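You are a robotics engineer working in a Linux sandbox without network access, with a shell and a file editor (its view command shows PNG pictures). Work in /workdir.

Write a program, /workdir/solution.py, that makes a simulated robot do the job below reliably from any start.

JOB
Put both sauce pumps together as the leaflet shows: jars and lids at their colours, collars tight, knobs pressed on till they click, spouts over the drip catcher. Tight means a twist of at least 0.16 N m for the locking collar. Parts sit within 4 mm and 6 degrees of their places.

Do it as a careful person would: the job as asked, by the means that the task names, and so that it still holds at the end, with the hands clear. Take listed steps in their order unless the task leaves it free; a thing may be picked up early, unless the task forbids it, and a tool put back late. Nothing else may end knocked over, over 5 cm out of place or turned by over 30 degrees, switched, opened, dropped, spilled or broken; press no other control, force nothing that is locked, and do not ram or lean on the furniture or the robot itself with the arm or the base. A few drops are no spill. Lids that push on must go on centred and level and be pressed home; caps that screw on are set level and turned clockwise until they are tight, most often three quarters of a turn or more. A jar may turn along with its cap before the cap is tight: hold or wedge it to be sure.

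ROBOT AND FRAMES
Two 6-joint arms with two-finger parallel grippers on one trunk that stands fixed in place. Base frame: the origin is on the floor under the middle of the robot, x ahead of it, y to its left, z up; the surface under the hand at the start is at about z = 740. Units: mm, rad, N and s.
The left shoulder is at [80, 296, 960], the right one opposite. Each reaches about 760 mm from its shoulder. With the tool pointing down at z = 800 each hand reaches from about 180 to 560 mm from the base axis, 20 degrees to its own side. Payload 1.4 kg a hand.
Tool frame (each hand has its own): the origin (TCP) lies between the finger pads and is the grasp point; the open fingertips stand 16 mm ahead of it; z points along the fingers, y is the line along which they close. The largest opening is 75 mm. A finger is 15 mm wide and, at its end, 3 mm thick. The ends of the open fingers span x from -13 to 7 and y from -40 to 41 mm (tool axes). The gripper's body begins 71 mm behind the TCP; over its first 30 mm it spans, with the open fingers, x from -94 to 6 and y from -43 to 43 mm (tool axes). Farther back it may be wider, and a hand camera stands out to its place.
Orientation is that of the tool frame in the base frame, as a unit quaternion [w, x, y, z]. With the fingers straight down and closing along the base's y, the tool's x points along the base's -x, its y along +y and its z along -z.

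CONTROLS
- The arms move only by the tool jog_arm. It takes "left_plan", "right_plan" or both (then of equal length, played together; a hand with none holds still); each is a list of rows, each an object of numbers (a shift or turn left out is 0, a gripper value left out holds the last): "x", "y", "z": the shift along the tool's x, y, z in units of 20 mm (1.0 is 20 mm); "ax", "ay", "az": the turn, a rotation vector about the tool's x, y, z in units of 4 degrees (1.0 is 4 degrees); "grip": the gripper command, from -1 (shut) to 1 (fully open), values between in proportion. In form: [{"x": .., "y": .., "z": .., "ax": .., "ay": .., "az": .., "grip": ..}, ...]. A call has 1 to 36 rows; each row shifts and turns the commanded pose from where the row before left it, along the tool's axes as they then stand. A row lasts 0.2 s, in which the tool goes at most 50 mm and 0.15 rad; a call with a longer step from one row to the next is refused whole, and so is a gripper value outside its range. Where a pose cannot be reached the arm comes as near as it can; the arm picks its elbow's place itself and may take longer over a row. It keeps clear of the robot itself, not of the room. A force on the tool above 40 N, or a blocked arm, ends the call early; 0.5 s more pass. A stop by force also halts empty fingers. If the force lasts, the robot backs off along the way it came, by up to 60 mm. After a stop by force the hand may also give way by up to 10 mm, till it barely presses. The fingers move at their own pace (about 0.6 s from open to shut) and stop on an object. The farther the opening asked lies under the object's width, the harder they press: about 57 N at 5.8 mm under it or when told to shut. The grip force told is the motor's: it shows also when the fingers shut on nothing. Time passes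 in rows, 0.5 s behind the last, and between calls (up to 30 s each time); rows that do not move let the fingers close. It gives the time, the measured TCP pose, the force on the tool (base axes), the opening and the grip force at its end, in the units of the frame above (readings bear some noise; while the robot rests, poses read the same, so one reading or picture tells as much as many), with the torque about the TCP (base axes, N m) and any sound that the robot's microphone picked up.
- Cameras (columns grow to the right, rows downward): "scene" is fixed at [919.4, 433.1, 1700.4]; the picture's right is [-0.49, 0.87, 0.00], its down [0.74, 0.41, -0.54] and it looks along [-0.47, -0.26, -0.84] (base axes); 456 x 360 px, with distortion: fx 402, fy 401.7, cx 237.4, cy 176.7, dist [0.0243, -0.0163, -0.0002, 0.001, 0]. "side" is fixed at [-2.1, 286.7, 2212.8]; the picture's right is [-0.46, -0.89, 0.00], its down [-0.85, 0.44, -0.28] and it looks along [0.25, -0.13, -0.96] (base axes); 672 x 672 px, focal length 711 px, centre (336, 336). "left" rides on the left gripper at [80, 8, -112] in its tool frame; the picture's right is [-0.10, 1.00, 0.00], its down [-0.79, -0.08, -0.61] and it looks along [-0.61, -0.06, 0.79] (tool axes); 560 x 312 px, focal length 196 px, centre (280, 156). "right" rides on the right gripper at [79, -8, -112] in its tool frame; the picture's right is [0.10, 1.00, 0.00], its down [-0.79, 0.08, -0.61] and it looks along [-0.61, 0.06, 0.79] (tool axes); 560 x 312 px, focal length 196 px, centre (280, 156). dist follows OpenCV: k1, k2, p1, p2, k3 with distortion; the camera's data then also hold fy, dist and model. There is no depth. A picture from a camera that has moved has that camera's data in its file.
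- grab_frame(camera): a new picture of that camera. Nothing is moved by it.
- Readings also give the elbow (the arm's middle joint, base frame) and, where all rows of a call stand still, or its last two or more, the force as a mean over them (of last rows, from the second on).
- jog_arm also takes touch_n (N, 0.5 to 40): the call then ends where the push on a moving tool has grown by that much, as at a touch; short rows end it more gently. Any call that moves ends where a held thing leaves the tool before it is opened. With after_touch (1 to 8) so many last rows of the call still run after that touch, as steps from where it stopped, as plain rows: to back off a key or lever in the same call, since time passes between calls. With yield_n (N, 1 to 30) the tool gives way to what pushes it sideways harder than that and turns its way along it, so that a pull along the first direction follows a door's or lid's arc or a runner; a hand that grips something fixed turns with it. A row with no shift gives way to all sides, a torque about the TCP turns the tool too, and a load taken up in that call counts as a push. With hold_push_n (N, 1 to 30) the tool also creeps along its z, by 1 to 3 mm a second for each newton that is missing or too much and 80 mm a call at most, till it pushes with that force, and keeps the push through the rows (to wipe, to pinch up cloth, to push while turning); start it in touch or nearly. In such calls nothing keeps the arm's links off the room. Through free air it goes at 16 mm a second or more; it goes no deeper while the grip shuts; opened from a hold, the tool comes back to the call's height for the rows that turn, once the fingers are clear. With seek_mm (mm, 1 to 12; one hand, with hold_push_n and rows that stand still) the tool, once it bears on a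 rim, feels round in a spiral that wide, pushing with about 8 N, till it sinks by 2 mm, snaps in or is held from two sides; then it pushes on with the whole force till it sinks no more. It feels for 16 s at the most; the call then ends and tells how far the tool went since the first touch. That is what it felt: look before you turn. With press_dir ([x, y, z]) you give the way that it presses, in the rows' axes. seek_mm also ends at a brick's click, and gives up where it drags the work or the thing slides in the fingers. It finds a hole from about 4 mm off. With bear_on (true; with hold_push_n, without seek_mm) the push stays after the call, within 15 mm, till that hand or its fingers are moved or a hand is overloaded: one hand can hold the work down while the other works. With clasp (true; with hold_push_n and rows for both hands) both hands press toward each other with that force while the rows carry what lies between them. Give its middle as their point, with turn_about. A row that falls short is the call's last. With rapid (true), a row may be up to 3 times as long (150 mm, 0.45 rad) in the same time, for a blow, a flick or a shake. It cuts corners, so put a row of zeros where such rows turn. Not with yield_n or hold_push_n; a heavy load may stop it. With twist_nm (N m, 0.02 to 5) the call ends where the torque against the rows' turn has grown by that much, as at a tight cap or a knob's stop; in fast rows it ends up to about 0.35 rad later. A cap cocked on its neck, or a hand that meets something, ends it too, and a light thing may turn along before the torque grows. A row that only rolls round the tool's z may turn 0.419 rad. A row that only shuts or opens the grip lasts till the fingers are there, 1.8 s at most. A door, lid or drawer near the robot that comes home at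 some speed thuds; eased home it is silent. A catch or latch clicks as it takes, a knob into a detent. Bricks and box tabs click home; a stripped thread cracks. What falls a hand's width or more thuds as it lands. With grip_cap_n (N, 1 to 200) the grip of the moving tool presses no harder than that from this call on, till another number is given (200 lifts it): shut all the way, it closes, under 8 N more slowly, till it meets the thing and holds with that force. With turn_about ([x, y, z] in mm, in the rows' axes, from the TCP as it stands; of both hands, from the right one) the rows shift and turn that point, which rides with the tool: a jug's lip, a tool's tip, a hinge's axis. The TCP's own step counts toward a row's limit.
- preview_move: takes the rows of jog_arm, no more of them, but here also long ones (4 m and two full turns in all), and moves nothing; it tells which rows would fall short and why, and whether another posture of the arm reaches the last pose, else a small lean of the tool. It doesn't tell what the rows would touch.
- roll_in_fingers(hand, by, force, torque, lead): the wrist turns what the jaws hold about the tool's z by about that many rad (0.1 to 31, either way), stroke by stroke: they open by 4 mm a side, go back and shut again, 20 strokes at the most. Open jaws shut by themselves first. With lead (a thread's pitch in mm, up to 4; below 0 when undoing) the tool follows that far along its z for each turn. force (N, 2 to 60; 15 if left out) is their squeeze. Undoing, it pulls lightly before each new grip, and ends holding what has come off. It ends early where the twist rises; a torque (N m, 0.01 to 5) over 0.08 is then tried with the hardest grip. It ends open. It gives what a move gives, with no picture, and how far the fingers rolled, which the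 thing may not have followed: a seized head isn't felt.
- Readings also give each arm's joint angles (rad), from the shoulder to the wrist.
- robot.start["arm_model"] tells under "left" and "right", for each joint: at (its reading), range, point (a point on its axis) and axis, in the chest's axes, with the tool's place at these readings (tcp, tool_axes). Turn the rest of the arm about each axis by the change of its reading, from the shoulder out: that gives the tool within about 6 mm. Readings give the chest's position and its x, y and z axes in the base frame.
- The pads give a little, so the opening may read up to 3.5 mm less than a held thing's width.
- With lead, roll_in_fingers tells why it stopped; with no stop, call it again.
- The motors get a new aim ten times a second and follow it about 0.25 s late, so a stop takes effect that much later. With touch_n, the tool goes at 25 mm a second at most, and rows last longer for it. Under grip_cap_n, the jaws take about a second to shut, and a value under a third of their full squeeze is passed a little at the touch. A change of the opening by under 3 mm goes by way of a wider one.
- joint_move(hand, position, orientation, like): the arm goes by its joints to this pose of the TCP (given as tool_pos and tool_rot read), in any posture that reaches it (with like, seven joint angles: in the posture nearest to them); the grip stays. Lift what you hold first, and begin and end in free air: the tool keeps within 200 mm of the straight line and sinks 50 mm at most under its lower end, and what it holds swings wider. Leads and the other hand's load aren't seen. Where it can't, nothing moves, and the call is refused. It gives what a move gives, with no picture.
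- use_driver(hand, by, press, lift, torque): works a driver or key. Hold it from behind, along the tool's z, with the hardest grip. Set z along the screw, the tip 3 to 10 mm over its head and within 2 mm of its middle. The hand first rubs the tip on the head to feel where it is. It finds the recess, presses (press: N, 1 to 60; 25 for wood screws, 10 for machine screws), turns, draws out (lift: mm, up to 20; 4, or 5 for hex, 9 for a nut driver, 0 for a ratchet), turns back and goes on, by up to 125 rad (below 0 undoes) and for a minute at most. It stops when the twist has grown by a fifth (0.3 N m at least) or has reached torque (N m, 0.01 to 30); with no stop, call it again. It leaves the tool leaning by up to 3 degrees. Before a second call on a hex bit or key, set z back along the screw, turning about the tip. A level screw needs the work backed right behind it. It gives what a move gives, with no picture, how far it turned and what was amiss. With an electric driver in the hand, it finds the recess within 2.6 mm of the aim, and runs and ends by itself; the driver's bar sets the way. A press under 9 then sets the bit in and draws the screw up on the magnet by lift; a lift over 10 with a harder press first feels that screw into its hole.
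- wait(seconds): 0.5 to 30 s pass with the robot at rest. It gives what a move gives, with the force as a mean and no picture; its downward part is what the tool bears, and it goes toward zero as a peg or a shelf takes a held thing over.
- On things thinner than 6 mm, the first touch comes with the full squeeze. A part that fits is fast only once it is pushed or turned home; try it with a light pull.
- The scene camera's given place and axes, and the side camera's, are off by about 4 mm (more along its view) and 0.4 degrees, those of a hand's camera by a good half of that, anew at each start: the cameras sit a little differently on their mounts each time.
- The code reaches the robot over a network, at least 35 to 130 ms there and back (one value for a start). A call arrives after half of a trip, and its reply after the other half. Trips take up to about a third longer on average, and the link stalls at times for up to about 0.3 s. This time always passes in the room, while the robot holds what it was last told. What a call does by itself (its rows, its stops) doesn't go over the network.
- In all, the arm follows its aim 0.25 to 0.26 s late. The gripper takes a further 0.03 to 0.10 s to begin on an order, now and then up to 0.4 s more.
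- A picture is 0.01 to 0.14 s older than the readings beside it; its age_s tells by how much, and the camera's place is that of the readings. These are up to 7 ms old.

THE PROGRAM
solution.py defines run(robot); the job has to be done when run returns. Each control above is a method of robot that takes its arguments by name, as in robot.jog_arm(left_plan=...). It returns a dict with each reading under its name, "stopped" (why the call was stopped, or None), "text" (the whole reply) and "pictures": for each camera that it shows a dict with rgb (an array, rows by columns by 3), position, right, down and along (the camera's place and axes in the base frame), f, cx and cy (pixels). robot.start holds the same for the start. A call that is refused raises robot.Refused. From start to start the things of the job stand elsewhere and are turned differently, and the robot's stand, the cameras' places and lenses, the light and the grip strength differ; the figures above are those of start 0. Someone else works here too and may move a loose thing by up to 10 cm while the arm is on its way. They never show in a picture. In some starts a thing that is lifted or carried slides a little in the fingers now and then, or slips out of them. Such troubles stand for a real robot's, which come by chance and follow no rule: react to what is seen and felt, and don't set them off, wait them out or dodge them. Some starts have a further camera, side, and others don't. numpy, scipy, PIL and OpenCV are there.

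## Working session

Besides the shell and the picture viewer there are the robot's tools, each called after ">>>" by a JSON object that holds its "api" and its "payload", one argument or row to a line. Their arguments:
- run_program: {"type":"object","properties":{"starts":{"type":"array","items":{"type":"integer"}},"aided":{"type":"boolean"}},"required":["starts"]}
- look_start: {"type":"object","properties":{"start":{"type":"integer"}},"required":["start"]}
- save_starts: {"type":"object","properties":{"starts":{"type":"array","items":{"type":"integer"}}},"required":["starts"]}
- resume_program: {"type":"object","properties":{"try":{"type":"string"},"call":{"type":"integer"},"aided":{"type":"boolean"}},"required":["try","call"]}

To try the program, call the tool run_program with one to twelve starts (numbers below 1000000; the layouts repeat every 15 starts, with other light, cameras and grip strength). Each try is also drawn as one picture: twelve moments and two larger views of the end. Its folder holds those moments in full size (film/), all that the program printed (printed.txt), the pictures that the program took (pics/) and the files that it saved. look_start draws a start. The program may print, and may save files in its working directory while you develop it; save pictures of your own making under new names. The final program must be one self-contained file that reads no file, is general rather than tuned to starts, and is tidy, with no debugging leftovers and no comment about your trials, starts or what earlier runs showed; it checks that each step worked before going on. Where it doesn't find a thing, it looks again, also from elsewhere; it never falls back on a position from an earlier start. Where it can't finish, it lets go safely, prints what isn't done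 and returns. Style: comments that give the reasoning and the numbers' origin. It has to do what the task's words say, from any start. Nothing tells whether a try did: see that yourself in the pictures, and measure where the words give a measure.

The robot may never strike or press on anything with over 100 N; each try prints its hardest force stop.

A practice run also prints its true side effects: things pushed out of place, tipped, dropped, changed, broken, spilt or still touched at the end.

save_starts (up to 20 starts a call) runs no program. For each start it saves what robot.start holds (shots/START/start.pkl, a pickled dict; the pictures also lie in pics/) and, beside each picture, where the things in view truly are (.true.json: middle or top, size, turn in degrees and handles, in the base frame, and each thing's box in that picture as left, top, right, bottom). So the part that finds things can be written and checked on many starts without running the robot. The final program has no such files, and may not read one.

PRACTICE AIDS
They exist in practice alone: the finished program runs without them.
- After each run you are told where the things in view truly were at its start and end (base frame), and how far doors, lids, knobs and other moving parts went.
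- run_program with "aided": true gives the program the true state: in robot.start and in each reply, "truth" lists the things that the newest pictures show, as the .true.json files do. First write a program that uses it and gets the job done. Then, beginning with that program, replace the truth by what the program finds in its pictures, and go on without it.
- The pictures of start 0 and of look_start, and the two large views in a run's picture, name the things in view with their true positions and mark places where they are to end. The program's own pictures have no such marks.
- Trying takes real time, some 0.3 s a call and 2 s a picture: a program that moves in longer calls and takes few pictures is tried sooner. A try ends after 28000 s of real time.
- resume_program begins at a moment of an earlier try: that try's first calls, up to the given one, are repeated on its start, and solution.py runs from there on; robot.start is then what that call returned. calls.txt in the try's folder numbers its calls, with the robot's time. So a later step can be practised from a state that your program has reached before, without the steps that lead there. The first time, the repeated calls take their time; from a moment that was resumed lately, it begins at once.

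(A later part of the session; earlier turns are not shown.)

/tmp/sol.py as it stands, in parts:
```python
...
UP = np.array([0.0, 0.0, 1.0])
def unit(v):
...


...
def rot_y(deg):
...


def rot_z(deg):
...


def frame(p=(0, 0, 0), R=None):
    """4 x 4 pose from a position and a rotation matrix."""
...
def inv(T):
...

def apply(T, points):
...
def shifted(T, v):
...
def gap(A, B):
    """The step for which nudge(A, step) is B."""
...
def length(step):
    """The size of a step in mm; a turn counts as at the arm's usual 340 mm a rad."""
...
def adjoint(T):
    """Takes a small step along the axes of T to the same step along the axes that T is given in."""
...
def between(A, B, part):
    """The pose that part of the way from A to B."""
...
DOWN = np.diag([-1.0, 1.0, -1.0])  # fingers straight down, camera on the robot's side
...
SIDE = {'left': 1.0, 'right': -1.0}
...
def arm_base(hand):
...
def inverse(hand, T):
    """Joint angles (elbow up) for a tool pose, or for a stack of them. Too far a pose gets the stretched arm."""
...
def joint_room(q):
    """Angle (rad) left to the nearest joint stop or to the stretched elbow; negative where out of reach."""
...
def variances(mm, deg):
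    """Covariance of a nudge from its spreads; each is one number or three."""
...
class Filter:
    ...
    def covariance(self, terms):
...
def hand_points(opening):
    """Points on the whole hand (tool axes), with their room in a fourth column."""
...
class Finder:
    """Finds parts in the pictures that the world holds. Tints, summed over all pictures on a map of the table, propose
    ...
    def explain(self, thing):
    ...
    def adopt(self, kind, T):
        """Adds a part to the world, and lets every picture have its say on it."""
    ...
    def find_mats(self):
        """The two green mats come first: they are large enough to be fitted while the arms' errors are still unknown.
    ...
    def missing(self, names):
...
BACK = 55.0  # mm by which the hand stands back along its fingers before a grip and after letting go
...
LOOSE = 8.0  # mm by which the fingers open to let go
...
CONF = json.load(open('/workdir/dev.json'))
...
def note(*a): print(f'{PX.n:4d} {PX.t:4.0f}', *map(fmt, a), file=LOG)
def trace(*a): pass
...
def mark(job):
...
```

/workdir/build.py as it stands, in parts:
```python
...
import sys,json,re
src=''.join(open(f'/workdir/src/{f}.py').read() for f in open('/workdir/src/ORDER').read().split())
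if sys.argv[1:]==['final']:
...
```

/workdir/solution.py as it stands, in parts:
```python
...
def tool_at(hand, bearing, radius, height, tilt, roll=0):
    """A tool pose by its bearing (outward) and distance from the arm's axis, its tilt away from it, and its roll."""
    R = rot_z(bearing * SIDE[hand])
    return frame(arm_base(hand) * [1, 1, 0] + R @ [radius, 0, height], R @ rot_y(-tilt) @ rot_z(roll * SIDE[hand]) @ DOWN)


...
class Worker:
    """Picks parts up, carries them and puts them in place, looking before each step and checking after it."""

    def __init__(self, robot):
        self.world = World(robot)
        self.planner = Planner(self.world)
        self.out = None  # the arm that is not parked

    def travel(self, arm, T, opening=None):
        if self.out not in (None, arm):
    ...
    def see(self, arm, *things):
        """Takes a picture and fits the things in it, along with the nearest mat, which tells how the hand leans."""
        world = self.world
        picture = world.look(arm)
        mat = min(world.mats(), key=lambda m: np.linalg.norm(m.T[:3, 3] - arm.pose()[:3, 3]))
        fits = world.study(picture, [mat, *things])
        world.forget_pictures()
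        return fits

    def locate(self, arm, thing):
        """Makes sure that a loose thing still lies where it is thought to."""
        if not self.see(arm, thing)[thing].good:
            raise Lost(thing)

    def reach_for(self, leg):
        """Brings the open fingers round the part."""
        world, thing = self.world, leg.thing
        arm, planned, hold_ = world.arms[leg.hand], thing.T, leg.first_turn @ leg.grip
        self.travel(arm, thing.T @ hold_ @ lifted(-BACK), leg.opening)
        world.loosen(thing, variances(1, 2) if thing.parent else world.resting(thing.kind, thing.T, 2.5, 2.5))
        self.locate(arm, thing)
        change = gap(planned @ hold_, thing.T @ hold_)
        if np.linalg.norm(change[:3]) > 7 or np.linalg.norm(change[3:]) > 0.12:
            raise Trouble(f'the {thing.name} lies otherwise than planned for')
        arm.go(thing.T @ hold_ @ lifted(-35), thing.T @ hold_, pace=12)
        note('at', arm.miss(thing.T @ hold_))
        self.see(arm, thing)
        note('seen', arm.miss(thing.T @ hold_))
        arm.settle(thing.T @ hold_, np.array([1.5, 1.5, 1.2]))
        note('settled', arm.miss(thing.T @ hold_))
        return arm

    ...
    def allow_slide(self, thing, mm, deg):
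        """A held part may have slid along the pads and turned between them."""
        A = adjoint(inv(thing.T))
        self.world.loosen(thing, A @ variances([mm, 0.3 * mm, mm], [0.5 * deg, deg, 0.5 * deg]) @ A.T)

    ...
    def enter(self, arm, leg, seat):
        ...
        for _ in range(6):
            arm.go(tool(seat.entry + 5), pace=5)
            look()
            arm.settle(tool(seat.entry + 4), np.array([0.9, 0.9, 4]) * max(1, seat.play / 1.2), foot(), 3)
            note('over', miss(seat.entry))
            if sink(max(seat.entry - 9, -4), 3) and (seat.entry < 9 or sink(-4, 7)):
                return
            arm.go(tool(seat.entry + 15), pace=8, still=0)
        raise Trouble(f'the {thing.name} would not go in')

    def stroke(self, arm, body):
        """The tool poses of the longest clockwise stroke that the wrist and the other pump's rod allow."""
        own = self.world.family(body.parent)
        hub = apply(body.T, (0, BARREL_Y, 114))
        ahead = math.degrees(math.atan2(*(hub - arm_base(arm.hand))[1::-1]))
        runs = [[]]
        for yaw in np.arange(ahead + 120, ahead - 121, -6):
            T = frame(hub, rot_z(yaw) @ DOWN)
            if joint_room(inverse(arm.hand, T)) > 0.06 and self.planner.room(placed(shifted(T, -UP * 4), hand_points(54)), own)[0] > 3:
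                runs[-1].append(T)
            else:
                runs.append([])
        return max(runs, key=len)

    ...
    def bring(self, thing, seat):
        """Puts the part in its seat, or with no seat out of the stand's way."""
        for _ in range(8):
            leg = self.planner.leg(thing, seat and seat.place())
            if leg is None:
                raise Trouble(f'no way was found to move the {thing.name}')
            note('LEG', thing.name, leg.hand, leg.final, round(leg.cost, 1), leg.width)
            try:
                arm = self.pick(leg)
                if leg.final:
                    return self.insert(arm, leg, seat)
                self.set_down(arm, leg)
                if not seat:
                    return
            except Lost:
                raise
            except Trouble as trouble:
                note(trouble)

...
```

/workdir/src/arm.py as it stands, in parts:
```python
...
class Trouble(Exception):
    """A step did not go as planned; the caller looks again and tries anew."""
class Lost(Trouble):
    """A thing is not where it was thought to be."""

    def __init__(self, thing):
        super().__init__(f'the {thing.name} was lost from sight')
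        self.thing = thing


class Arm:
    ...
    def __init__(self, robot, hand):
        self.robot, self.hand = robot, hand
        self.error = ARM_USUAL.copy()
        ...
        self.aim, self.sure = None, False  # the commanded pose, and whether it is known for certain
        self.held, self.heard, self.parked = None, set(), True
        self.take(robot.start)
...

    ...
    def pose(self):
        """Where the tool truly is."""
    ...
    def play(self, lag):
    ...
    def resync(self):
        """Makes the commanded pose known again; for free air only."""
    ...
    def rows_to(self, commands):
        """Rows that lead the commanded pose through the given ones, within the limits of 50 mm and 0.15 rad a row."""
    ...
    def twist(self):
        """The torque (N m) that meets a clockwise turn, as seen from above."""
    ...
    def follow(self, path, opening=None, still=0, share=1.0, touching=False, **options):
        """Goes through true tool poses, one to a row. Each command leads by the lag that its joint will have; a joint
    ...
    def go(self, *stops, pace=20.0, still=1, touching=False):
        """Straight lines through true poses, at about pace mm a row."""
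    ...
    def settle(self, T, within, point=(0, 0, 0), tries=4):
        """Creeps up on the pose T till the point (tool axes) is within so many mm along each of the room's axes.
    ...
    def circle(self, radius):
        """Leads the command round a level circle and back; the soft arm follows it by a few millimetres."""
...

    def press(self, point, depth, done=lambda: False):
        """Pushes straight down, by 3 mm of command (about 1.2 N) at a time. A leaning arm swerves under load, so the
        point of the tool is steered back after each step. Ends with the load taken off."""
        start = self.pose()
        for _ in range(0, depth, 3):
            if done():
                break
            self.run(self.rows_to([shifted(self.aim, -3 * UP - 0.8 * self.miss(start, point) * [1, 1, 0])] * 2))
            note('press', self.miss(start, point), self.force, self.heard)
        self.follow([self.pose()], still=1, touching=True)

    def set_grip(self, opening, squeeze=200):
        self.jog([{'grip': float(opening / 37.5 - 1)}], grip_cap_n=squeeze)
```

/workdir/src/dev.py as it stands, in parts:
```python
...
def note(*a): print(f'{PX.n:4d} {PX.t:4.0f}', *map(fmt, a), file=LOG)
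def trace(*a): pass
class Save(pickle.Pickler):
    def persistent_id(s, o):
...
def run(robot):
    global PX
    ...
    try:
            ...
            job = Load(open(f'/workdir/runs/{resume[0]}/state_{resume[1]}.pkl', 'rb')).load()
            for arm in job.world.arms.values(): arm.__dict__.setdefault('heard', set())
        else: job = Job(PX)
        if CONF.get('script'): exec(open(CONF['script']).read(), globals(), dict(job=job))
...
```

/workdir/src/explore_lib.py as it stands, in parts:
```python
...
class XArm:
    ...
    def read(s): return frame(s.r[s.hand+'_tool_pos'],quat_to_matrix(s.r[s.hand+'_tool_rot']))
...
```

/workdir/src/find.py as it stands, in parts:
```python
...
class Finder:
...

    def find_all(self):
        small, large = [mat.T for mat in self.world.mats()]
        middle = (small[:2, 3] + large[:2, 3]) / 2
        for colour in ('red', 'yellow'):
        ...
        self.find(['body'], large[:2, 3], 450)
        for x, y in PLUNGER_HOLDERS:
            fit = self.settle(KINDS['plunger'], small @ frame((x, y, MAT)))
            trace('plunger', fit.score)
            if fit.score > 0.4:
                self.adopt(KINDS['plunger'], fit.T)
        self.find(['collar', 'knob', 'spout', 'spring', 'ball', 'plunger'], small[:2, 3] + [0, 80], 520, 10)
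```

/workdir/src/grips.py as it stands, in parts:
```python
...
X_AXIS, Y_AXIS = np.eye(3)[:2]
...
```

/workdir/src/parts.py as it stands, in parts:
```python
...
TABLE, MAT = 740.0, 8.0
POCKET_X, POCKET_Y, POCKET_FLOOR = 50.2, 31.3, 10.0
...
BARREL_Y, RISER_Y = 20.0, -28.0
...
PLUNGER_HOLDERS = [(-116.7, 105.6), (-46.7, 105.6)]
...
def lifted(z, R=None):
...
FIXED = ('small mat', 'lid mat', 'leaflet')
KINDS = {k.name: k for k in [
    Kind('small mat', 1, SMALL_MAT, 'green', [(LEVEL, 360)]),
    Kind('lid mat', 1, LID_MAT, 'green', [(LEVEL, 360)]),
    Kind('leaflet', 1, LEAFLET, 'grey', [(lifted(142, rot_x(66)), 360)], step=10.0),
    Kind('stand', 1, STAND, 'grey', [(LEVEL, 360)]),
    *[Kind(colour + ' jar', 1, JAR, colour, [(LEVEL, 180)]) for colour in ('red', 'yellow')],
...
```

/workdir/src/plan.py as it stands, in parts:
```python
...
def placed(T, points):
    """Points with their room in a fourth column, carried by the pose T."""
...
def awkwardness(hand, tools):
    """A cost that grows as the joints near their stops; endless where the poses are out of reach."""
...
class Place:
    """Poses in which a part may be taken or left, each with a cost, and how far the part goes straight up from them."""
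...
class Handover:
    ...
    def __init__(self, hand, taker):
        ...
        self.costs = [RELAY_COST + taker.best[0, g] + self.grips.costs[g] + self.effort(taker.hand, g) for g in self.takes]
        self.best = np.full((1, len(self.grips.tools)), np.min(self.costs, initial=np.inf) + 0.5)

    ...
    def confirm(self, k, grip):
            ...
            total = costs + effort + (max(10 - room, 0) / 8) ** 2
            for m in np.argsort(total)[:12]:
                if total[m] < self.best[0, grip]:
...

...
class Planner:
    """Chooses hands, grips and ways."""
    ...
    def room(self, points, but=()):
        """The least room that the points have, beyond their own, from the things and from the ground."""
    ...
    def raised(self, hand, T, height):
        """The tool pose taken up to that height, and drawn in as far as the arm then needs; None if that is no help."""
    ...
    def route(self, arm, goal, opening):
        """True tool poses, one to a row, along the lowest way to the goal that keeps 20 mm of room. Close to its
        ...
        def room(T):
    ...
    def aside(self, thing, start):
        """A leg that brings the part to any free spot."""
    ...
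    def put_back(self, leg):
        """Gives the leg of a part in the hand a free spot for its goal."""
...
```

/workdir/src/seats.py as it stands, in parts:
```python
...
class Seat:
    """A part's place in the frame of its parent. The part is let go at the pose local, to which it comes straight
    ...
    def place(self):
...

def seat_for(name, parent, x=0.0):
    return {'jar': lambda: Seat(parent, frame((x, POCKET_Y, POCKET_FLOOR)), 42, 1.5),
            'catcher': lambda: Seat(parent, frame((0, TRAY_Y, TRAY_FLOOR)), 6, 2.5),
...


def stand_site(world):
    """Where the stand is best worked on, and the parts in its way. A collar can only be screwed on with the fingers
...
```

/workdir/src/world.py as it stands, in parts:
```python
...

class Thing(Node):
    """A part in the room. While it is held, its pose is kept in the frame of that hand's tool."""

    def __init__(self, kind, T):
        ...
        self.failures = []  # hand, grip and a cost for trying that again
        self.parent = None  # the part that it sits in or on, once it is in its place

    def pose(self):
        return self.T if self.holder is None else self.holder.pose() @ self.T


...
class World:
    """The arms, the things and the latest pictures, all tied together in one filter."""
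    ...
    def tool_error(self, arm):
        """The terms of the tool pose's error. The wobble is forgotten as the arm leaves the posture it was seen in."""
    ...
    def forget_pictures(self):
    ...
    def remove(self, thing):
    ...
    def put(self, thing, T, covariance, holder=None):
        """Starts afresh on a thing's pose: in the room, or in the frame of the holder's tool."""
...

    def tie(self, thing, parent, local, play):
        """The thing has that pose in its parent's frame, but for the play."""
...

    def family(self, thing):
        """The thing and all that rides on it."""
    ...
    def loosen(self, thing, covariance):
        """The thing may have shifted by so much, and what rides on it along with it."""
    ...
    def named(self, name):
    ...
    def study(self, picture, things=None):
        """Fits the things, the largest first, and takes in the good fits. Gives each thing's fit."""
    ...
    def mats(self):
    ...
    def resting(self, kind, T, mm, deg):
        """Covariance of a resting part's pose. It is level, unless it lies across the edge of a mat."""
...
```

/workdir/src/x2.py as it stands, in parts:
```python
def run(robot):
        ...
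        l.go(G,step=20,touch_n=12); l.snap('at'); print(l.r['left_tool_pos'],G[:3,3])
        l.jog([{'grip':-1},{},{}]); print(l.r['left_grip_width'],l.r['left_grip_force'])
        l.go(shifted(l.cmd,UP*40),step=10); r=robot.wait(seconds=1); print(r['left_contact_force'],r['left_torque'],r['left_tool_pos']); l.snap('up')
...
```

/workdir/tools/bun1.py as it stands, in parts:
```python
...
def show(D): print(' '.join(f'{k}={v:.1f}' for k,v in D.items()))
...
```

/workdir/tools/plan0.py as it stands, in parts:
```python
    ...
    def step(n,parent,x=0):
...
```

```bash
cd /workdir; python3 tools/looks.py 008 "[73,89,96,102,128,135,138]" 3 1.2 "[0,0,560,312]" raw; cat view/truth.txt | head -60; ls view | head -50
```

```text
== start 0
   drip catcher [278, 525, 756] [160.0, 50.0, 18.0] 87 12 [740, 772] 
   pump body [542, 435, 800] [46.0, 96.0, 104.0] 87 0 [748, 852] 
   pump body [596, 551, 799] [46.0, 96.0, 104.0] -44 8 [740, 857] 
   pump plunger [550, -75, 792] [21.0, 21.0, 89.0] -90 0 [748, 837] 
   pump plunger [550, -5, 792] [21.0, 21.0, 89.0] -90 0 [748, 837] 
   pump spout [468, -153, 756] [18.0, 80.0, 68.0] -76 95 [744, 769] 
   pump spout [588, -263, 748] [18.0, 80.0, 68.0] 105 95 [736, 761] 
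   pump spring [364, 69, 750] [21.0, 21.0, 45.0] -178 90 [737, 763] 
   pump spring [661, -107, 762] [21.0, 21.0, 45.0] -80 0 [740, 785] 
   pump stand [486, 165, 766] [190.0, 187.0, 52.0] -90 0 [740, 792] 
   red jar lid [370, 349, 764] [56.0, 106.0, 9.0] -86 0 [760, 769] 
   red sauce jar [419, 478, 790] [54.0, 104.0, 85.0] -86 0 [748, 833] 
   valve ball [331, 99, 747] [14.0, 14.0, 14.0] -24 0 [740, 754] 
   valve ball [479, -95, 755] [14.0, 14.0, 14.0] 65 0 [748, 762] 
   yellow jar lid [513, 359, 764] [56.0, 106.0, 9.0] -86 0 [760, 769] 
   yellow sauce jar [413, 569, 790] [54.0, 104.0, 85.0] -86 0 [748, 833] 
== start 1
   drip catcher [377, 505, 757]  -90 0 [748, 766] 
   pump body [620, 633, 797]  38 6 [740, 854] 
   pump body [671, 499, 796]  -4 15 [739, 852] 
   pump plunger [600, -75, 792]  -90 0 [748, 837] 
   pump plunger [600, -5, 792]  -90 0 [748, 837] 
   pump spout [566, -183, 756]  14 95 [744, 769] 
   pump spout [616, -327, 748]  175 95 [736, 761] 
   pump spring [360, 152, 762]  -72 0 [740, 785] 
   pump spring [495, -90, 770]  102 0 [748, 793] 
   pump stand [558, 174, 766]  -89 0 [740, 792] 
   red jar lid [420, 345, 764]  -90 0 [760, 769] 
   red sauce jar [489, 528, 790]  -19 0 [748, 833] 
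   valve ball [365, 114, 747]  -93 0 [740, 754] 
   valve ball [467, -23, 755]  -2 0 [748, 762] 
   yellow jar lid [563, 345, 764]  -90 0 [760, 769] 
   yellow sauce jar [485, 676, 782]  142 0 [740, 825] 
== start 2
   drip catcher [277, 505, 757]  -90 0 [748, 766] 
   pump body [490, 655, 792]  -79 0 [740, 844] 
   pump body [609, 470, 792]  -20 0 [740, 844] 
   pump plunger [500, -75, 792]  -90 0 [748, 837] 
   pump plunger [500, -5, 792]  -90 0 [748, 837] 
   pump spout [580, -342, 748]  50 95 [736, 761] 
   pump spout [661, -211, 748]  -14 95 [736, 761] 
   pump spring [245, 73, 750]  -7 90 [737, 763] 
   pump spring [302, 62, 750]  -176 90 [737, 763] 
   pump stand [432, 181, 766]  -87 0 [740, 792] 
   red jar lid [320, 345, 764]  -90 0 [760, 769] 
   red sauce jar [365, 505, 790]  -162 0 [748, 833] 
   valve ball [280, 85, 747]  26 29 [736, 758] 
   valve ball [326, -313, 747]  97 0 [740, 754] 
   yellow jar lid [463, 345, 764]  -90 0 [760, 769] 
   yellow sauce jar [334, 685, 782]  -6 0 [740, 825] 
== start 3
   drip catcher [336, 548, 757]  91 0 [748, 766] 
   pump body [611, 434, 798]  124 8 [740, 857] 
   pump body [676, 631, 792]  41 0 [740, 844] 
   pump plunger [550, -125, 792]  -90 0 [748, 837] 
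   pump plunger [550, -55, 792]  -90 0 [748, 837] 
   pump spout [498, -176, 756]  -173 95 [744, 769] 
   pump spout [583, -277, 752]  122 88 [735, 768] 
   pump spring [314, 147, 762]  -35 0 [740, 785] 
a.png
b.png
cams0.pkl
det_006_start0.pkl
det_007_start1.pkl
det_007_start11.pkl
det_007_start12.pkl
det_007_start13.pkl
det_007_start14.pkl
det_007_start2.pkl
det_007_start3.pkl
det_007_start4.pkl
det_007_start5.pkl
det_007_start7.pkl
det_007_start8.pkl
det_007_start9.pkl
errdata.pkl
reg.pkl
scenes.png
sides.png
state.pkl
state_1.0.pkl
state_2.0.pkl
truth.txt
```

View /workdir/view/a.png

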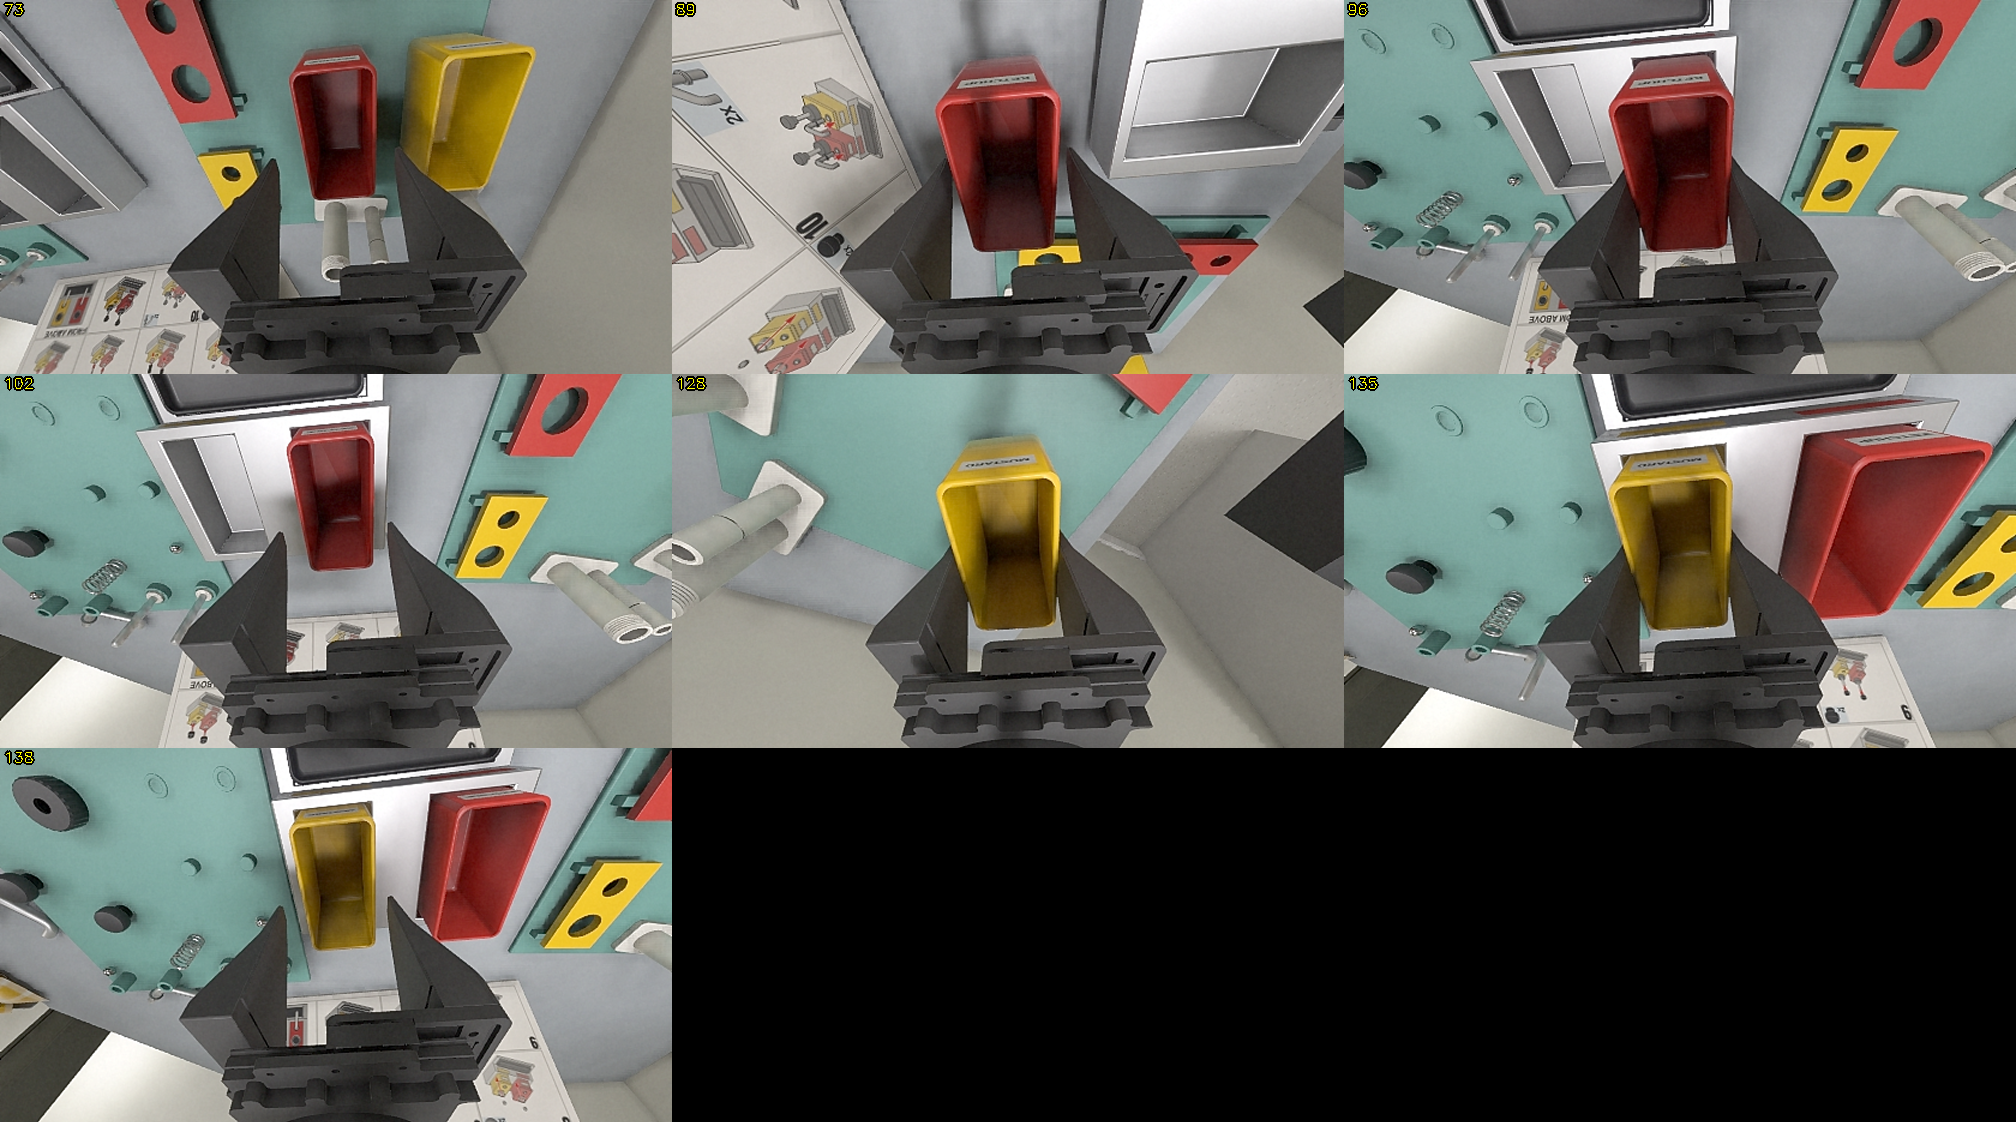

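```bash
cd /workdir; cp src/skills.py /tmp/skills_old.py; cp src/job.py /tmp/job_old.py
cat > src/skills.py <<'EOF'


# ---------------------------------------------------------------- what a hand does

def tool_at(hand, bearing, radius, height, tilt, roll=0):
    """A tool pose by its bearing (outward) and distance from the arm's axis, its tilt away from it, and its roll."""
    R = rot_z(bearing * SIDE[hand])
    return frame(arm_base(hand) * [1, 1, 0] + R @ [radius, 0, height], R @ rot_y(-tilt) @ rot_z(roll * SIDE[hand]) @ DOWN)


PARKED = (20, 270, 980, 0)
# Views that between them show all of the table that the arms reach, from above anything that stands on it.
SURVEY = {'left': [(-30, 300, 960, -10, 0), (-25, 400, 960, 10, 10), (10, 430, 960, 15, -10), (35, 420, 960, 10, 10),
                   (45, 300, 960, -12, -15), (5, 290, 960, -12, 0), (-45, 380, 950, 0, -50), PARKED],
          'right': [(-35, 300, 950, -12, 0), (-45, 400, 950, 0, 20), (-25, 420, 950, 10, 0), (0, 420, 950, 10, -10),
                    (10, 290, 950, -12, 0), (-10, 360, 930, 0, 60), (-55, 400, 950, 8, -30), PARKED]}


class Worker:
    """Picks parts up, carries them and puts them in place, looking before each step and checking after it."""

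    def __init__(self, robot):
        self.world = World(robot)
        self.planner = Planner(self.world)
        self.surveys = 0

    def move(self, arm, T, opening=None):
        if not arm.sure:
            arm.resync()
        arm.parked = False
        path = self.planner.route(arm, T, opening or 0)
        if path:
            arm.follow(path, opening, still=1)

    def park(self, arm):
        if not arm.parked:
            self.move(arm, tool_at(arm.hand, *PARKED))
            arm.parked = True

    def travel(self, arm, T, opening=None):
        """The other arm is parked first, unless it is holding a part out."""
        other = self.world.other(arm)
        if not other.held:
            self.park(other)
        self.move(arm, T, opening)

    def survey(self):
        """Looks over the table and finds what is not accounted for. The views differ from one survey to the next, and
        an arm that has just missed something adds its close view of the spot."""
        world, random = self.world, np.random.default_rng(self.surveys)
        world.forget_pictures()
        for arm in world.arms.values():
            if self.surveys and not arm.parked:
                world.look(arm)
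        for hand, arm in world.arms.items():
            for view in SURVEY[hand]:
                T = tool_at(hand, *(view + min(self.surveys, 1) * random.uniform(-1, 1, 5) * [8, 20, 0, 6, 20]))
                while T is not None and self.planner.room(placed(T, hand_points(0)))[0] < 25:
                    T = self.planner.raised(hand, T, T[2, 3] + 15)
                if T is not None and awkwardness(hand, T) < np.inf:
                    self.travel(arm, T, 0)
                    world.look(arm)
        self.surveys += 1
        Finder(world).find_all()
        world.forget_pictures()

    def see(self, arm, *things):
        """Takes a picture and fits the things in it, along with the nearest mat, which tells how the hand leans."""
        world = self.world
        picture = world.look(arm)
        mat = min(world.mats(), key=lambda m: np.linalg.norm(m.T[:3, 3] - arm.pose()[:3, 3]))
        fits = world.study(picture, {mat: 0, **dict.fromkeys(things)})
        world.forget_pictures()
        return fits

    def locate(self, arm, thing):
        """Makes sure that a loose thing still lies where it is thought to."""
        if not self.see(arm, thing)[thing].good:
            raise Lost(thing)

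    def reach_for(self, leg, doubt):
        """Brings the open fingers round the part, whose pose is first put in doubt by that covariance."""
        world, thing = self.world, leg.thing
        arm, planned, hold_ = world.arms[leg.hand], thing.T, leg.first_turn @ leg.grip
        arm.sure = False  # small errors of the reckoned command add up, so each job starts from a known one
        self.travel(arm, thing.T @ hold_ @ lifted(-BACK), leg.opening)
        world.loosen(thing, doubt)
        self.locate(arm, thing)
        change = gap(planned @ hold_, thing.T @ hold_)
        note('change', change)
        if not world.other(arm).held and (np.linalg.norm(change[:3]) > 7 or np.linalg.norm(change[3:]) > 0.12):
            raise Trouble(f'the {thing.name} lies otherwise than planned for')
        try:
            arm.go(thing.T @ hold_ @ lifted(-35), thing.T @ hold_, pace=12)
            note('at', arm.miss(thing.T @ hold_))
            fit = self.see(arm, thing)[thing]
            if fit.count > 25 and fit.score < 0.7 * thing.kind.least_score:
                raise Lost(thing)
            note('seen', arm.miss(thing.T @ hold_))
            arm.settle(thing.T @ hold_, np.array([1.5, 1.5, 1.2]))
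            note('settled', arm.miss(thing.T @ hold_))
        except Trouble:
            thing.failures.append((leg.hand, leg.grip, 1.0))
            self.back_off(arm)
            raise
        return arm

    def grasp(self, leg, doubt):
        world, thing = self.world, leg.thing
        arm = self.reach_for(leg, doubt)
        arm.set_grip(0)
        note('width', arm.width, leg.width, arm.reply[arm.hand + '_grip_force'])
        if not max(leg.width - 5, 0.8) < arm.width < leg.width + 3:
            thing.failures.append((leg.hand, leg.grip, 1.0))
            arm.set_grip(leg.opening)
            self.back_off(arm)
            raise Lost(thing)
        # The pads have drawn the part to their middle.
        held = inv(arm.pose()) @ thing.T @ leg.first_turn
        world.put(thing, shifted(held, -Y_AXIS * (held @ leg.grip)[1, 3]), variances(0, 0), arm)
        arm.gripped = arm.width
        self.allow_slide(thing, 1.2, 2.0)
        return arm

    def pick(self, leg):
        thing = leg.thing
        arm = self.grasp(leg, self.world.resting(thing.kind, thing.T, 2.5, 2.5))
        arm.go(shifted(arm.pose(), UP * leg.rise), pace=10)
        self.check_held(arm)
        note('in hand', gap(leg.grip, inv(thing.T)))
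        return arm

    def pass_over(self, giver, leg):
        """Holds the part out for the other hand, which looks for it and takes it like any other."""
        world, thing = self.world, leg.thing
        self.travel(giver, leg.goal @ inv(thing.T))
        self.allow_slide(thing, 0.5, 1.0)
        self.check_held(giver)
        held = thing.T
        world.offer(thing)
        try:
            taker = self.grasp(leg.onward, variances(2.5, 1.5))
        except Trouble as trouble:
            world.put(thing, held, variances(1, 2), giver)
            raise Trouble(f'the {thing.name} was not passed over: {trouble}')
        giver.held = None
        self.let_go(giver)
        self.allow_slide(thing, 1.5, 3.0)
        self.park(giver)
        self.check_held(taker)
        note('in hand', gap(leg.onward.grip, inv(thing.T)))
        return taker

    def allow_slide(self, thing, mm, deg):
        """A held part may have slid along the pads and turned between them."""
        A = adjoint(inv(thing.T))
        self.world.loosen(thing, A @ variances([mm, 0.3 * mm, mm], [0.5 * deg, deg, 0.5 * deg]) @ A.T)

    def check_held(self, arm, *things):
        """Finds how the held part sits in the fingers. Of a ball too little shows, but the jaws' width tells."""
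        thing = arm.held
        if arm.empty():
            raise Trouble(f'the {thing.name} slipped out')
        fits = self.see(arm, thing, *things)
        if not fits[thing].good and fits[thing].count > 25:
            self.allow_slide(thing, 5, 12)
            if not self.see(arm, thing)[thing].good:
                raise Trouble(f'the {thing.name} has shifted in the fingers')

    def back_off(self, arm):
        arm.go(arm.pose() @ lifted(-BACK), pace=14, touching=not arm.sure)

    def let_go(self, arm):
        arm.set_grip(min(arm.width + 3 + LOOSE, 75))
        self.back_off(arm)

    def set_down(self, arm, leg, checked=True):
        world, thing, goal = self.world, leg.thing, leg.goal @ leg.last_turn
        self.travel(arm, shifted(goal, UP * 20) @ inv(thing.T))
        if checked:
            self.allow_slide(thing, 0.5, 1.0)
            self.check_held(arm)
        tool = goal @ inv(thing.T)
        arm.go(shifted(tool, UP * 6), pace=8)
        arm.go(shifted(tool, -UP * 1.5), pace=3, still=2, touching=True)
        note('down', arm.miss(tool))
        rest = shifted(leg.goal, (arm.pose() @ thing.T - goal)[:3, 3] * [1, 1, 0])
        world.put(thing, rest, world.resting(thing.kind, rest, 2, 2))
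        thing.failures, thing.rise = [], LIFT
        self.let_go(arm)
        self.locate(arm, thing)

    def around(self, part):
        """The stand, and what shows of the part's pump; all of these may have been shifted within their play."""
        world, top = self.world, part
        while top.parent and top.parent.parent:
            top = top.parent
        stand = top.parent or top
        shown = [t for t in world.family(top) if t.name not in ('ball', 'spring')] if top.parent else []
        world.loosen(stand, variances([0.7, 0.7, 0.05], [0.02, 0.02, 0.3]))
        for thing in shown:
            world.loosen(thing, variances([0.7, 0.7, 0.2], 0.3))
        return [stand] + shown

    def enter(self, arm, leg, seat):
        """Leads the held part down into its seat. Where it stays up on a rim, the hand circles till it drops in."""
        thing = leg.thing

        def tool(height):
            return shifted(seat.parent.T @ seat.local @ leg.last_turn, UP * height) @ inv(thing.T)

        def foot():
            return apply(thing.T @ inv(leg.last_turn), UP * thing.shape.low[2])

        def miss(height=0):
            return arm.miss(tool(height), foot())

        def look():
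            self.allow_slide(thing, 0.4, 0.7)
            self.check_held(arm, *self.around(seat.parent))

        def sink(height, pace):
            arm.go(tool(height), pace=pace, touching=True)
            note('sank', height, miss(height), arm.force)
            for wide in (4, 6, 9, 0):
                if miss(max(height, -1))[2] < 5:
                    return True
                if wide:
                    arm.circle(wide)
                    note('circled', miss(height), arm.force)
            return False

        self.travel(arm, tool(seat.entry + 15))
        look()
        for _ in range(5):
            arm.go(tool(seat.entry + 5), pace=5)
            look()
            arm.settle(tool(seat.entry + 4), np.array([0.9, 0.9, 4]) * max(1, seat.play / 1.2), foot(), 3)
            note('over', miss(seat.entry))
            arm.heard.clear()
            if sink(max(seat.entry - 9, -4), 3) and (seat.entry < 9 or sink(-4, 7)):
                if thing.name == 'spout':
                    arm.press(thing.T[:3, 3], 9)
                if thing.name != 'knob' or arm.press(thing.T[:3, 3], 30, {'snap', 'click'}):
                    return
            arm.go(tool(seat.entry + 15), pace=8)
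        raise Trouble(f'the {thing.name} would not go in')

    def insert(self, arm, leg, seat):
        """Puts the held part in its seat, lets go and looks how it sits."""
        world, thing = self.world, leg.thing
        self.enter(arm, leg, seat)
        world.tie(thing, seat.parent, lifted(-seat.drop) @ seat.local, variances([seat.play, seat.play, 3.0], 1.5))
        thing.failures, thing.rise = [], seat.entry + 15
        self.let_go(arm)
        fit = self.see(arm, *self.around(seat.parent), thing)[thing]
        off = gap(seat.parent.T @ seat.local, thing.T)
        note('SITS', fit.score, fit.count, off, arm.heard)

    def stroke(self, hand, body):
        """The tool poses of the longest clockwise stroke that the wrist and the other pump's rod allow."""
        own = self.world.family(body.parent)
        hub = apply(body.T, (0, BARREL_Y, 114))
        ahead = math.degrees(math.atan2(*(hub - arm_base(hand))[1::-1]))
        runs = [[]]
        for yaw in np.arange(ahead + 120, ahead - 121, -6):
            T = frame(hub, rot_z(yaw) @ DOWN)
            if joint_room(inverse(hand, T)) > 0.06 and self.planner.room(placed(shifted(T, -UP * 4), hand_points(54)), own)[0] > 3:
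                runs[-1].append(T)
            else:
                runs.append([])
        return max(runs, key=len)

    def screw(self, collar):
        """Turns a collar clockwise, stroke by stroke, till it is tight. It runs freely at under 0.1 N m, so a twist of
        0.4 N m leaves more than the 0.16 asked for beyond the wrist's friction."""
        world, body, turned = self.world, collar.parent, 0
        arm = max(world.arms.values(), key=lambda a: len(self.stroke(a.hand, body)))
        stroke = self.stroke(arm.hand, body)
        if len(stroke) < 4:
            raise Trouble('there is no room to turn the collar')
        self.travel(arm, shifted(stroke[0], UP * 62), 54)
        self.see(arm, *self.around(body))
        try:
            arm.go(self.stroke(arm.hand, body)[0], pace=12)
            while not collar.tight and turned < 2000:
                self.see(arm, *self.around(body))
                stroke = self.stroke(arm.hand, body)
                note('regrip', arm.miss(stroke[0]), len(stroke), 'collar', (inv(body.T) @ collar.T)[:3, 3])
                arm.settle(stroke[0], np.array([2, 2, 2]))
                arm.set_grip(0, 35)
                start = arm.pose()
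                stopped = arm.follow([shifted(T, (start - stroke[0])[:3, 3] * [0.5, 0.5, 1] - UP) for T in stroke[1:]],
                                     still=1, touching=True, twist_nm=0.2)
                turned += math.degrees(gap(start, arm.pose())[5]) % 360
                note('turned', round(turned), arm.twist(), arm.width, arm.force)
                world.loosen(collar, variances([0, 0, 1.0], 0))
                for _ in range(12 if stopped else 0):
                    arm.run(arm.rows_to([arm.aim @ frame(R=rot_z(1.4))] * 2))
                    note('tighten', arm.twist(), arm.q[5], arm.reply[arm.hand + '_grip_force'])
                    if arm.twist() > 0.4:
                        collar.tight = True
                        break
                arm.set_grip(54)
                if not collar.tight:
                    here = min(range(len(stroke)), key=lambda k: length(gap(stroke[k], arm.pose())))
                    arm.follow(stroke[here::-1], still=1)
        finally:
            self.let_go(arm)
        self.see(arm, *self.around(body))
        note('COLLAR', turned, (inv(body.T) @ collar.T)[:3, 3])
        if not collar.tight:
            raise Trouble('the collar does not get tight')

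    def bring(self, thing, seat):
        """Takes the part one leg nearer to its seat, or with no seat out of the stand's way."""
        start = Place([thing.T], thing.rise)
        leg = self.planner.leg(thing, start, seat.place()) if seat else self.planner.aside(thing, start)
        if leg is None:
            raise Lost(thing, f'no way was found to move the {thing.name}')
        note('LEG', thing.name, thing.T[:3, 3], leg.hand, leg.final, bool(leg.onward), round(leg.cost, 1), leg.width)
        self.legs = {leg.hand: leg}
        arm = self.pick(leg)
        if leg.onward:
            arm, leg = self.pass_over(arm, leg), leg.onward
            self.legs[leg.hand] = leg
        if leg.final:
            self.insert(arm, leg, seat)
        else:
            self.set_down(arm, leg)

    def free_hands(self):
        """After a mishap: what is still held is set down on a free spot, and what has slipped out is given up for lost."""
        for arm in self.world.arms.values():
            thing = arm.held
            if thing and arm.empty():
                self.world.put(thing, thing.pose(), variances(0, 0))
                raise Lost(thing, f'the {thing.name} was dropped')
            if thing:
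                leg = self.planner.put_back(self.legs[arm.hand])
                if leg is None:
                    raise Trouble(f'there is no room to set the {thing.name} down')
                self.set_down(arm, leg, False)

    def draw_stand(self, goal):
        """The stand is too heavy to carry, so the hand takes a little of its weight and slides it."""
        world, stand = self.world, self.world.named('stand')[0]
        leg = self.planner.leg(stand, Place([stand.T], 0.0), Place([goal], 0.0))
        if leg is None or not leg.final:
            return
        arm = self.reach_for(leg, world.resting(stand.kind, stand.T, 2.5, 2.5))
        arm.set_grip(0)
        held, way = inv(arm.pose()) @ stand.T, goal[:3, 3] - stand.T[:3, 3]
        tool = shifted(arm.pose(), way)
        try:
            arm.go(shifted(arm.pose(), UP * 8), shifted(tool, UP * 8 + 8 * unit(way)), pace=10)
            note('drawn', arm.miss(tool), arm.force)
            arm.go(shifted(arm.pose(), -UP * 1))
        finally:
            T = arm.pose() @ held
            T = frame((*T[:2, 3], TABLE), rot_z(math.degrees(math.atan2(T[1, 0], T[0, 0]))))
            world.put(stand, T, world.resting(stand.kind, T, 3, 2))
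            self.let_go(arm)
        self.locate(arm, stand)
        note('stand', gap(goal, stand.T))
EOF
cat > src/job.py <<'EOF'


# ---------------------------------------------------------------- the job

class Job(Worker):
    """Works down the leaflet. What is to be done next is always read from how things stand, so that after a mishap
    the hands are freed, the table is looked over if need be, and the work simply goes on."""

    def __init__(self, robot):
        super().__init__(robot)
        self.in_doubt, self.sited = True, False

    def to_do(self):
        """The leaflet's steps that are still open, as a part's name, its pump's colour and its parent, if that is in place."""
        def on(parent, name):
            return next((t for t in self.world.named(name) if parent and t.parent is parent), None)

        stand = next(iter(self.world.named('stand')), None)
        steps = [] if on(stand, 'catcher') else [('catcher', '', stand)]
        for part in ('jar', 'body', 'lid', 'ball', 'spring', 'plunger', 'collar', 'knob', 'spout'):
            for colour in ('red', 'yellow'):
                jar = on(stand, colour + ' jar')
                body = on(jar, 'body')
                name = f'{colour} {part}' if part in ('jar', 'lid') else part
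                parent = {'jar': stand, 'body': jar, 'knob': on(body, 'plunger')}.get(part, body)
                if not on(parent, name) or part == 'collar' and not on(parent, name).tight:
                    steps.append((name, colour, parent))
        return steps

    def site_stand(self, stand):
        goal, in_way = stand_site(self.world)
        if in_way:
            self.planner.kept_free = [between(stand.T, goal, k / 3) for k in range(4)]
            return self.bring(in_way[0], None)
        self.planner.kept_free = []
        if (goal != stand.T).any():
            self.draw_stand(goal)
        self.sited = True

    def advance(self):
        self.free_hands()
        if self.in_doubt:
            self.survey()
            self.in_doubt = False
            return
        name, colour, parent = self.to_do()[0]
        parts = [t for t in self.world.named(name) if t.parent in (None, parent)]
        if not parts or not parent:
            self.in_doubt = True
            raise Trouble(f'no {name if parent else "stand"} is to be seen')
        if not self.sited:
            return self.site_stand(parent)
        seat = seat_for(name, parent, colour)
        part = min(parts, key=lambda t: (not t.parent, np.linalg.norm((t.T - parent.T @ seat.local)[:2, 3])))
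        if part.parent:
            self.screw(part)
        else:
            self.bring(part, seat)

    def do(self):
        mishaps = []
        for _ in range(120):
            if not self.to_do() or len(mishaps) > 20:
                break
            try:
                self.advance()
            except Trouble as trouble:
                note('TROUBLE', trouble)
                mishaps.append(str(trouble))
                if isinstance(trouble, Lost):
                    self.world.lose(trouble.thing)
                    self.in_doubt = True
            mark(self)
        for arm in self.world.arms.values():
            self.park(arm)
        if self.to_do():
            print('Not done:', ', '.join(f'{name} ({colour})' if colour else name for name, colour, _ in self.to_do()) + ';', mishaps[-1])


def run(robot):
    Job(robot).do()
EOF
python3 - <<'EOF'
import re
def sub(f,a,b,n=1):
    s=open(f'/workdir/src/{f}.py').read(); assert s.count(a)>=1,(f,a); open(f'/workdir/src/{f}.py','w').write(s.replace(a,b) if n==0 else s.replace(a,b,n))
sub('arm',"""    def __init__(self, thing):
        super().__init__(f'the {thing.name} was lost from sight')""","""    def __init__(self, thing, message=None):
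        super().__init__(message or f'the {thing.name} was lost from sight')""")
sub('arm',"self.held, self.heard, self.parked = None, set(), True","self.held, self.gripped = None, 0.0  # the part in the hand, and the jaws' width when they took it\n        self.heard, self.parked = set(), False")
sub('arm','''    def press(self, point, depth, done=lambda: False):
        """Pushes straight down, by 3 mm of command (about 1.2 N) at a time. A leaning arm swerves under load, so the
        point of the tool is steered back after each step. Ends with the load taken off."""''','''    def press(self, point, depth, sounds=frozenset()):
        """Pushes straight down, by 3 mm of command (about 1.2 N) at a time, and tells whether one of the sounds ended
        it. A leaning arm swerves under load, so the point of the tool is steered back. Ends with the load taken off."""''')
sub('arm',"            if done():\n","            if self.heard & sounds:\n")
sub('arm',"""        self.follow([self.pose()], still=1, touching=True)
""","""        self.follow([self.pose()], still=1, touching=True)
        return bool(self.heard & sounds)

    def empty(self):
        return self.width < 0.4 * self.gripped
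""")
sub('seats',"""def seat_for(name, parent, x=0.0):
    return {'jar': lambda: Seat(parent, frame((x, POCKET_Y, POCKET_FLOOR)), 42, 1.5),""","""def seat_for(name, parent, colour):
    return {'jar': lambda: Seat(parent, frame((-POCKET_X if colour == 'red' else POCKET_X, POCKET_Y, POCKET_FLOOR)), 42, 1.5),""")
sub('world',"""        self.parent = None  # the part that it sits in or on, once it is in its place
""","""        self.parent = None  # the part that it sits in or on, once it is in its place
        self.rise, self.tight = LIFT, False  # mm that it must go straight up to come free; whether it is screwed tight
""")
sub('world',"class Thing(Node):","LIFT = 22.0  # mm by which a part is lifted off the ground, and out of the plungers' holders, before it is carried off\n\n\nclass Thing(Node):")
sub('world','''    def tie(self, thing, parent, local, play):''','''    def offer(self, thing):
        """A part that is held out at rest counts as a thing in the room, as well known as the hand that holds it."""
        arm = thing.holder
        error = adjoint(inv(thing.T)) @ self.tool_error(arm)
        thing.T, thing.holder = thing.pose(), None
        self.filter.put(thing, [(thing, np.eye(6)), (arm, error)], variances(0, 0))

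    def lose(self, thing):
        if not thing.parent and len(self.family(thing)) == 1:
            self.remove(thing)

    def tie(self, thing, parent, local, play):''')
sub('plan',"np.min(self.costs, initial=np.inf) + 0.5)","np.min(self.costs, initial=np.inf) + 2.0)")
sub('plan',"np.argsort(total)[:12]","np.argsort(total)[:6]")
sub('find','''    def find_all(self):
        small, large = [mat.T for mat in self.world.mats()]
''','''    def review(self):
        """Fits the things that are known already, and forgets the loose ones that the pictures no longer show."""
        world = self.world
        for thing in sorted(world.things, key=lambda t: (t.kind.tint != 'green', -t.shape.radius)):
            if thing.name not in FIXED + ('stand',) and not thing.parent:
                fit = self.settle(thing.kind, thing.T)
                trace('review', thing.name, fit.score, fit.count)
                if fit.count and fit.score < thing.kind.least_score:
                    world.remove(thing)
                    continue
                world.put(thing, fit.T, world.resting(thing.kind, fit.T, 2.0, 2.0))
            for picture in self.pictures:
                world.study(picture, [thing])
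            self.explain(thing)

    def find_all(self):
        if self.world.mats():
            self.review()
        else:
            self.find_mats()
        if not self.world.mats():
            raise Trouble('the mats are not to be seen')
        small, large = [mat.T for mat in self.world.mats()]
''')
sub('find',"""        for x, y in PLUNGER_HOLDERS:
            fit = self.settle(KINDS['plunger'], small @ frame((x, y, MAT)))
            trace('plunger', fit.score)
            if fit.score > 0.4:
                self.adopt(KINDS['plunger'], fit.T)
""","""        for x, y in PLUNGER_HOLDERS:
            T = small @ frame((x, y, MAT))
            if self.missing(['plunger']) and all(np.linalg.norm((t.T - T)[:3, 3]) > 12 for t in self.world.named('plunger')):
                fit = self.settle(KINDS['plunger'], T)
                trace('plunger', fit.score)
                if fit.score > 0.4:
                    self.adopt(KINDS['plunger'], fit.T)
""")
sub('dev',"""            for arm in job.world.arms.values(): arm.__dict__.setdefault('heard', set())
""","""            if 'surveys' not in job.__dict__:
                job.surveys, job.in_doubt = 1, False
                for arm in job.world.arms.values(): arm.heard, arm.parked, arm.gripped = set(), job.out is not arm, 0
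                for t in job.world.things: t.failures, t.rise, t.tight = [], LIFT, bool(t.parent)
""")
sub('dev',"def trace(*a): pass","def trace(*a):\n    if CONF.get('trace', 1): note('      ~', *a)")
EOF
./build.py stop=19 resume='["021_start6",604]'; ls runs/021_start6 | head -30
```

```text
2494 lines
calls.txt
film
film.png
lags.txt
log.txt
looks
pics
printed.txt
solution.py
state_580.pkl
state_604.pkl
state_686.pkl
state_753.pkl
```

>>> {"api": "resume_program", "payload": {
  "try": "021_start6",
  "call": 604,
  "aided": true
}}

```text
start 6: the program ran to its end; ended at 1146 s after 91 calls; force stops 0; side effects: none; picture: runs/022_start6/film.png
truly, at the start (base frame, mm): pump stand middle [402.0, 169.0, 766.0], turned -90.0 degrees; drip catcher middle [261.0, 534.0, 757.0], turned -95.0 degrees; red sauce jar middle [358.0, 491.0, 790.0], turned -95.0 degrees; pump body middle [486.0, 604.0, 800.0], turned -23.0 degrees; red jar lid middle [291.0, 371.0, 764.0], turned -95.0 degrees; valve ball middle [491.0, -247.0, 755.0], turned -66.0 degrees; pump spring middle [451.0, -105.0, 770.0], turned 59.0 degrees; pump plunger middle [500.0, -5.0, 792.0], turned -90.0 degrees; pump spout middle [561.0, -181.0, 752.0], turned -167.0 degrees; yellow sauce jar middle [365.0, 583.0, 790.0], turned -95.0 degrees; pump body middle [497.0, 485.0, 800.0], turned 167.0 degrees; yellow jar lid middle [434.0, 360.0, 764.0], turned -95.0 degrees; valve ball middle [426.0, -11.0, 755.0], turned -84.0 degrees; pump spring middle [212.0, -165.0, 762.0], turned -80.0 degrees; pump plunger middle [500.0, -75.0, 792.0], turned -90.0 degrees; pump spout middle [406.0, -314.0, 748.0], turned -55.0 degrees
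truly, at the end (base frame, mm): pump stand middle [327.0, 135.0, 766.0], turned -89.0 degrees; drip catcher middle [267.0, 133.0, 756.0], turned -89.0 degrees; red sauce jar middle [358.0, 185.0, 790.0], turned 91.0 degrees; pump body middle [360.0, 185.0, 804.0], turned -89.0 degrees; red jar lid middle [360.0, 185.0, 837.0], turned -89.0 degrees; pump plunger middle [379.0, 86.0, 867.0], turned 129.0 degrees; pump spout middle [315.0, -215.0, 756.0], turned 59.0 degrees; yellow sauce jar middle [359.0, 86.0, 790.0], turned 90.0 degrees; pump body middle [359.0, 86.0, 804.0], turned -91.0 degrees; yellow jar lid middle [360.0, 86.0, 837.0], turned -91.0 degrees; pump plunger middle [380.0, 185.0, 867.0], turned -70.0 degrees; pump spout middle [406.0, -314.0, 748.0], turned -55.0 degrees; locking collar middle [380.0, 185.0, 852.0], turned 140.0 degrees; pump knob middle [379.0, 86.0, 913.0], turned 29.0 degrees; locking collar middle [379.0, 86.0, 852.0], turned -175.0 degrees; pump knob middle [380.0, 185.0, 913.0], turned 136.0 degrees
ValueError('operands could not be broadcast together with shapes (4,) (5,) ')
```

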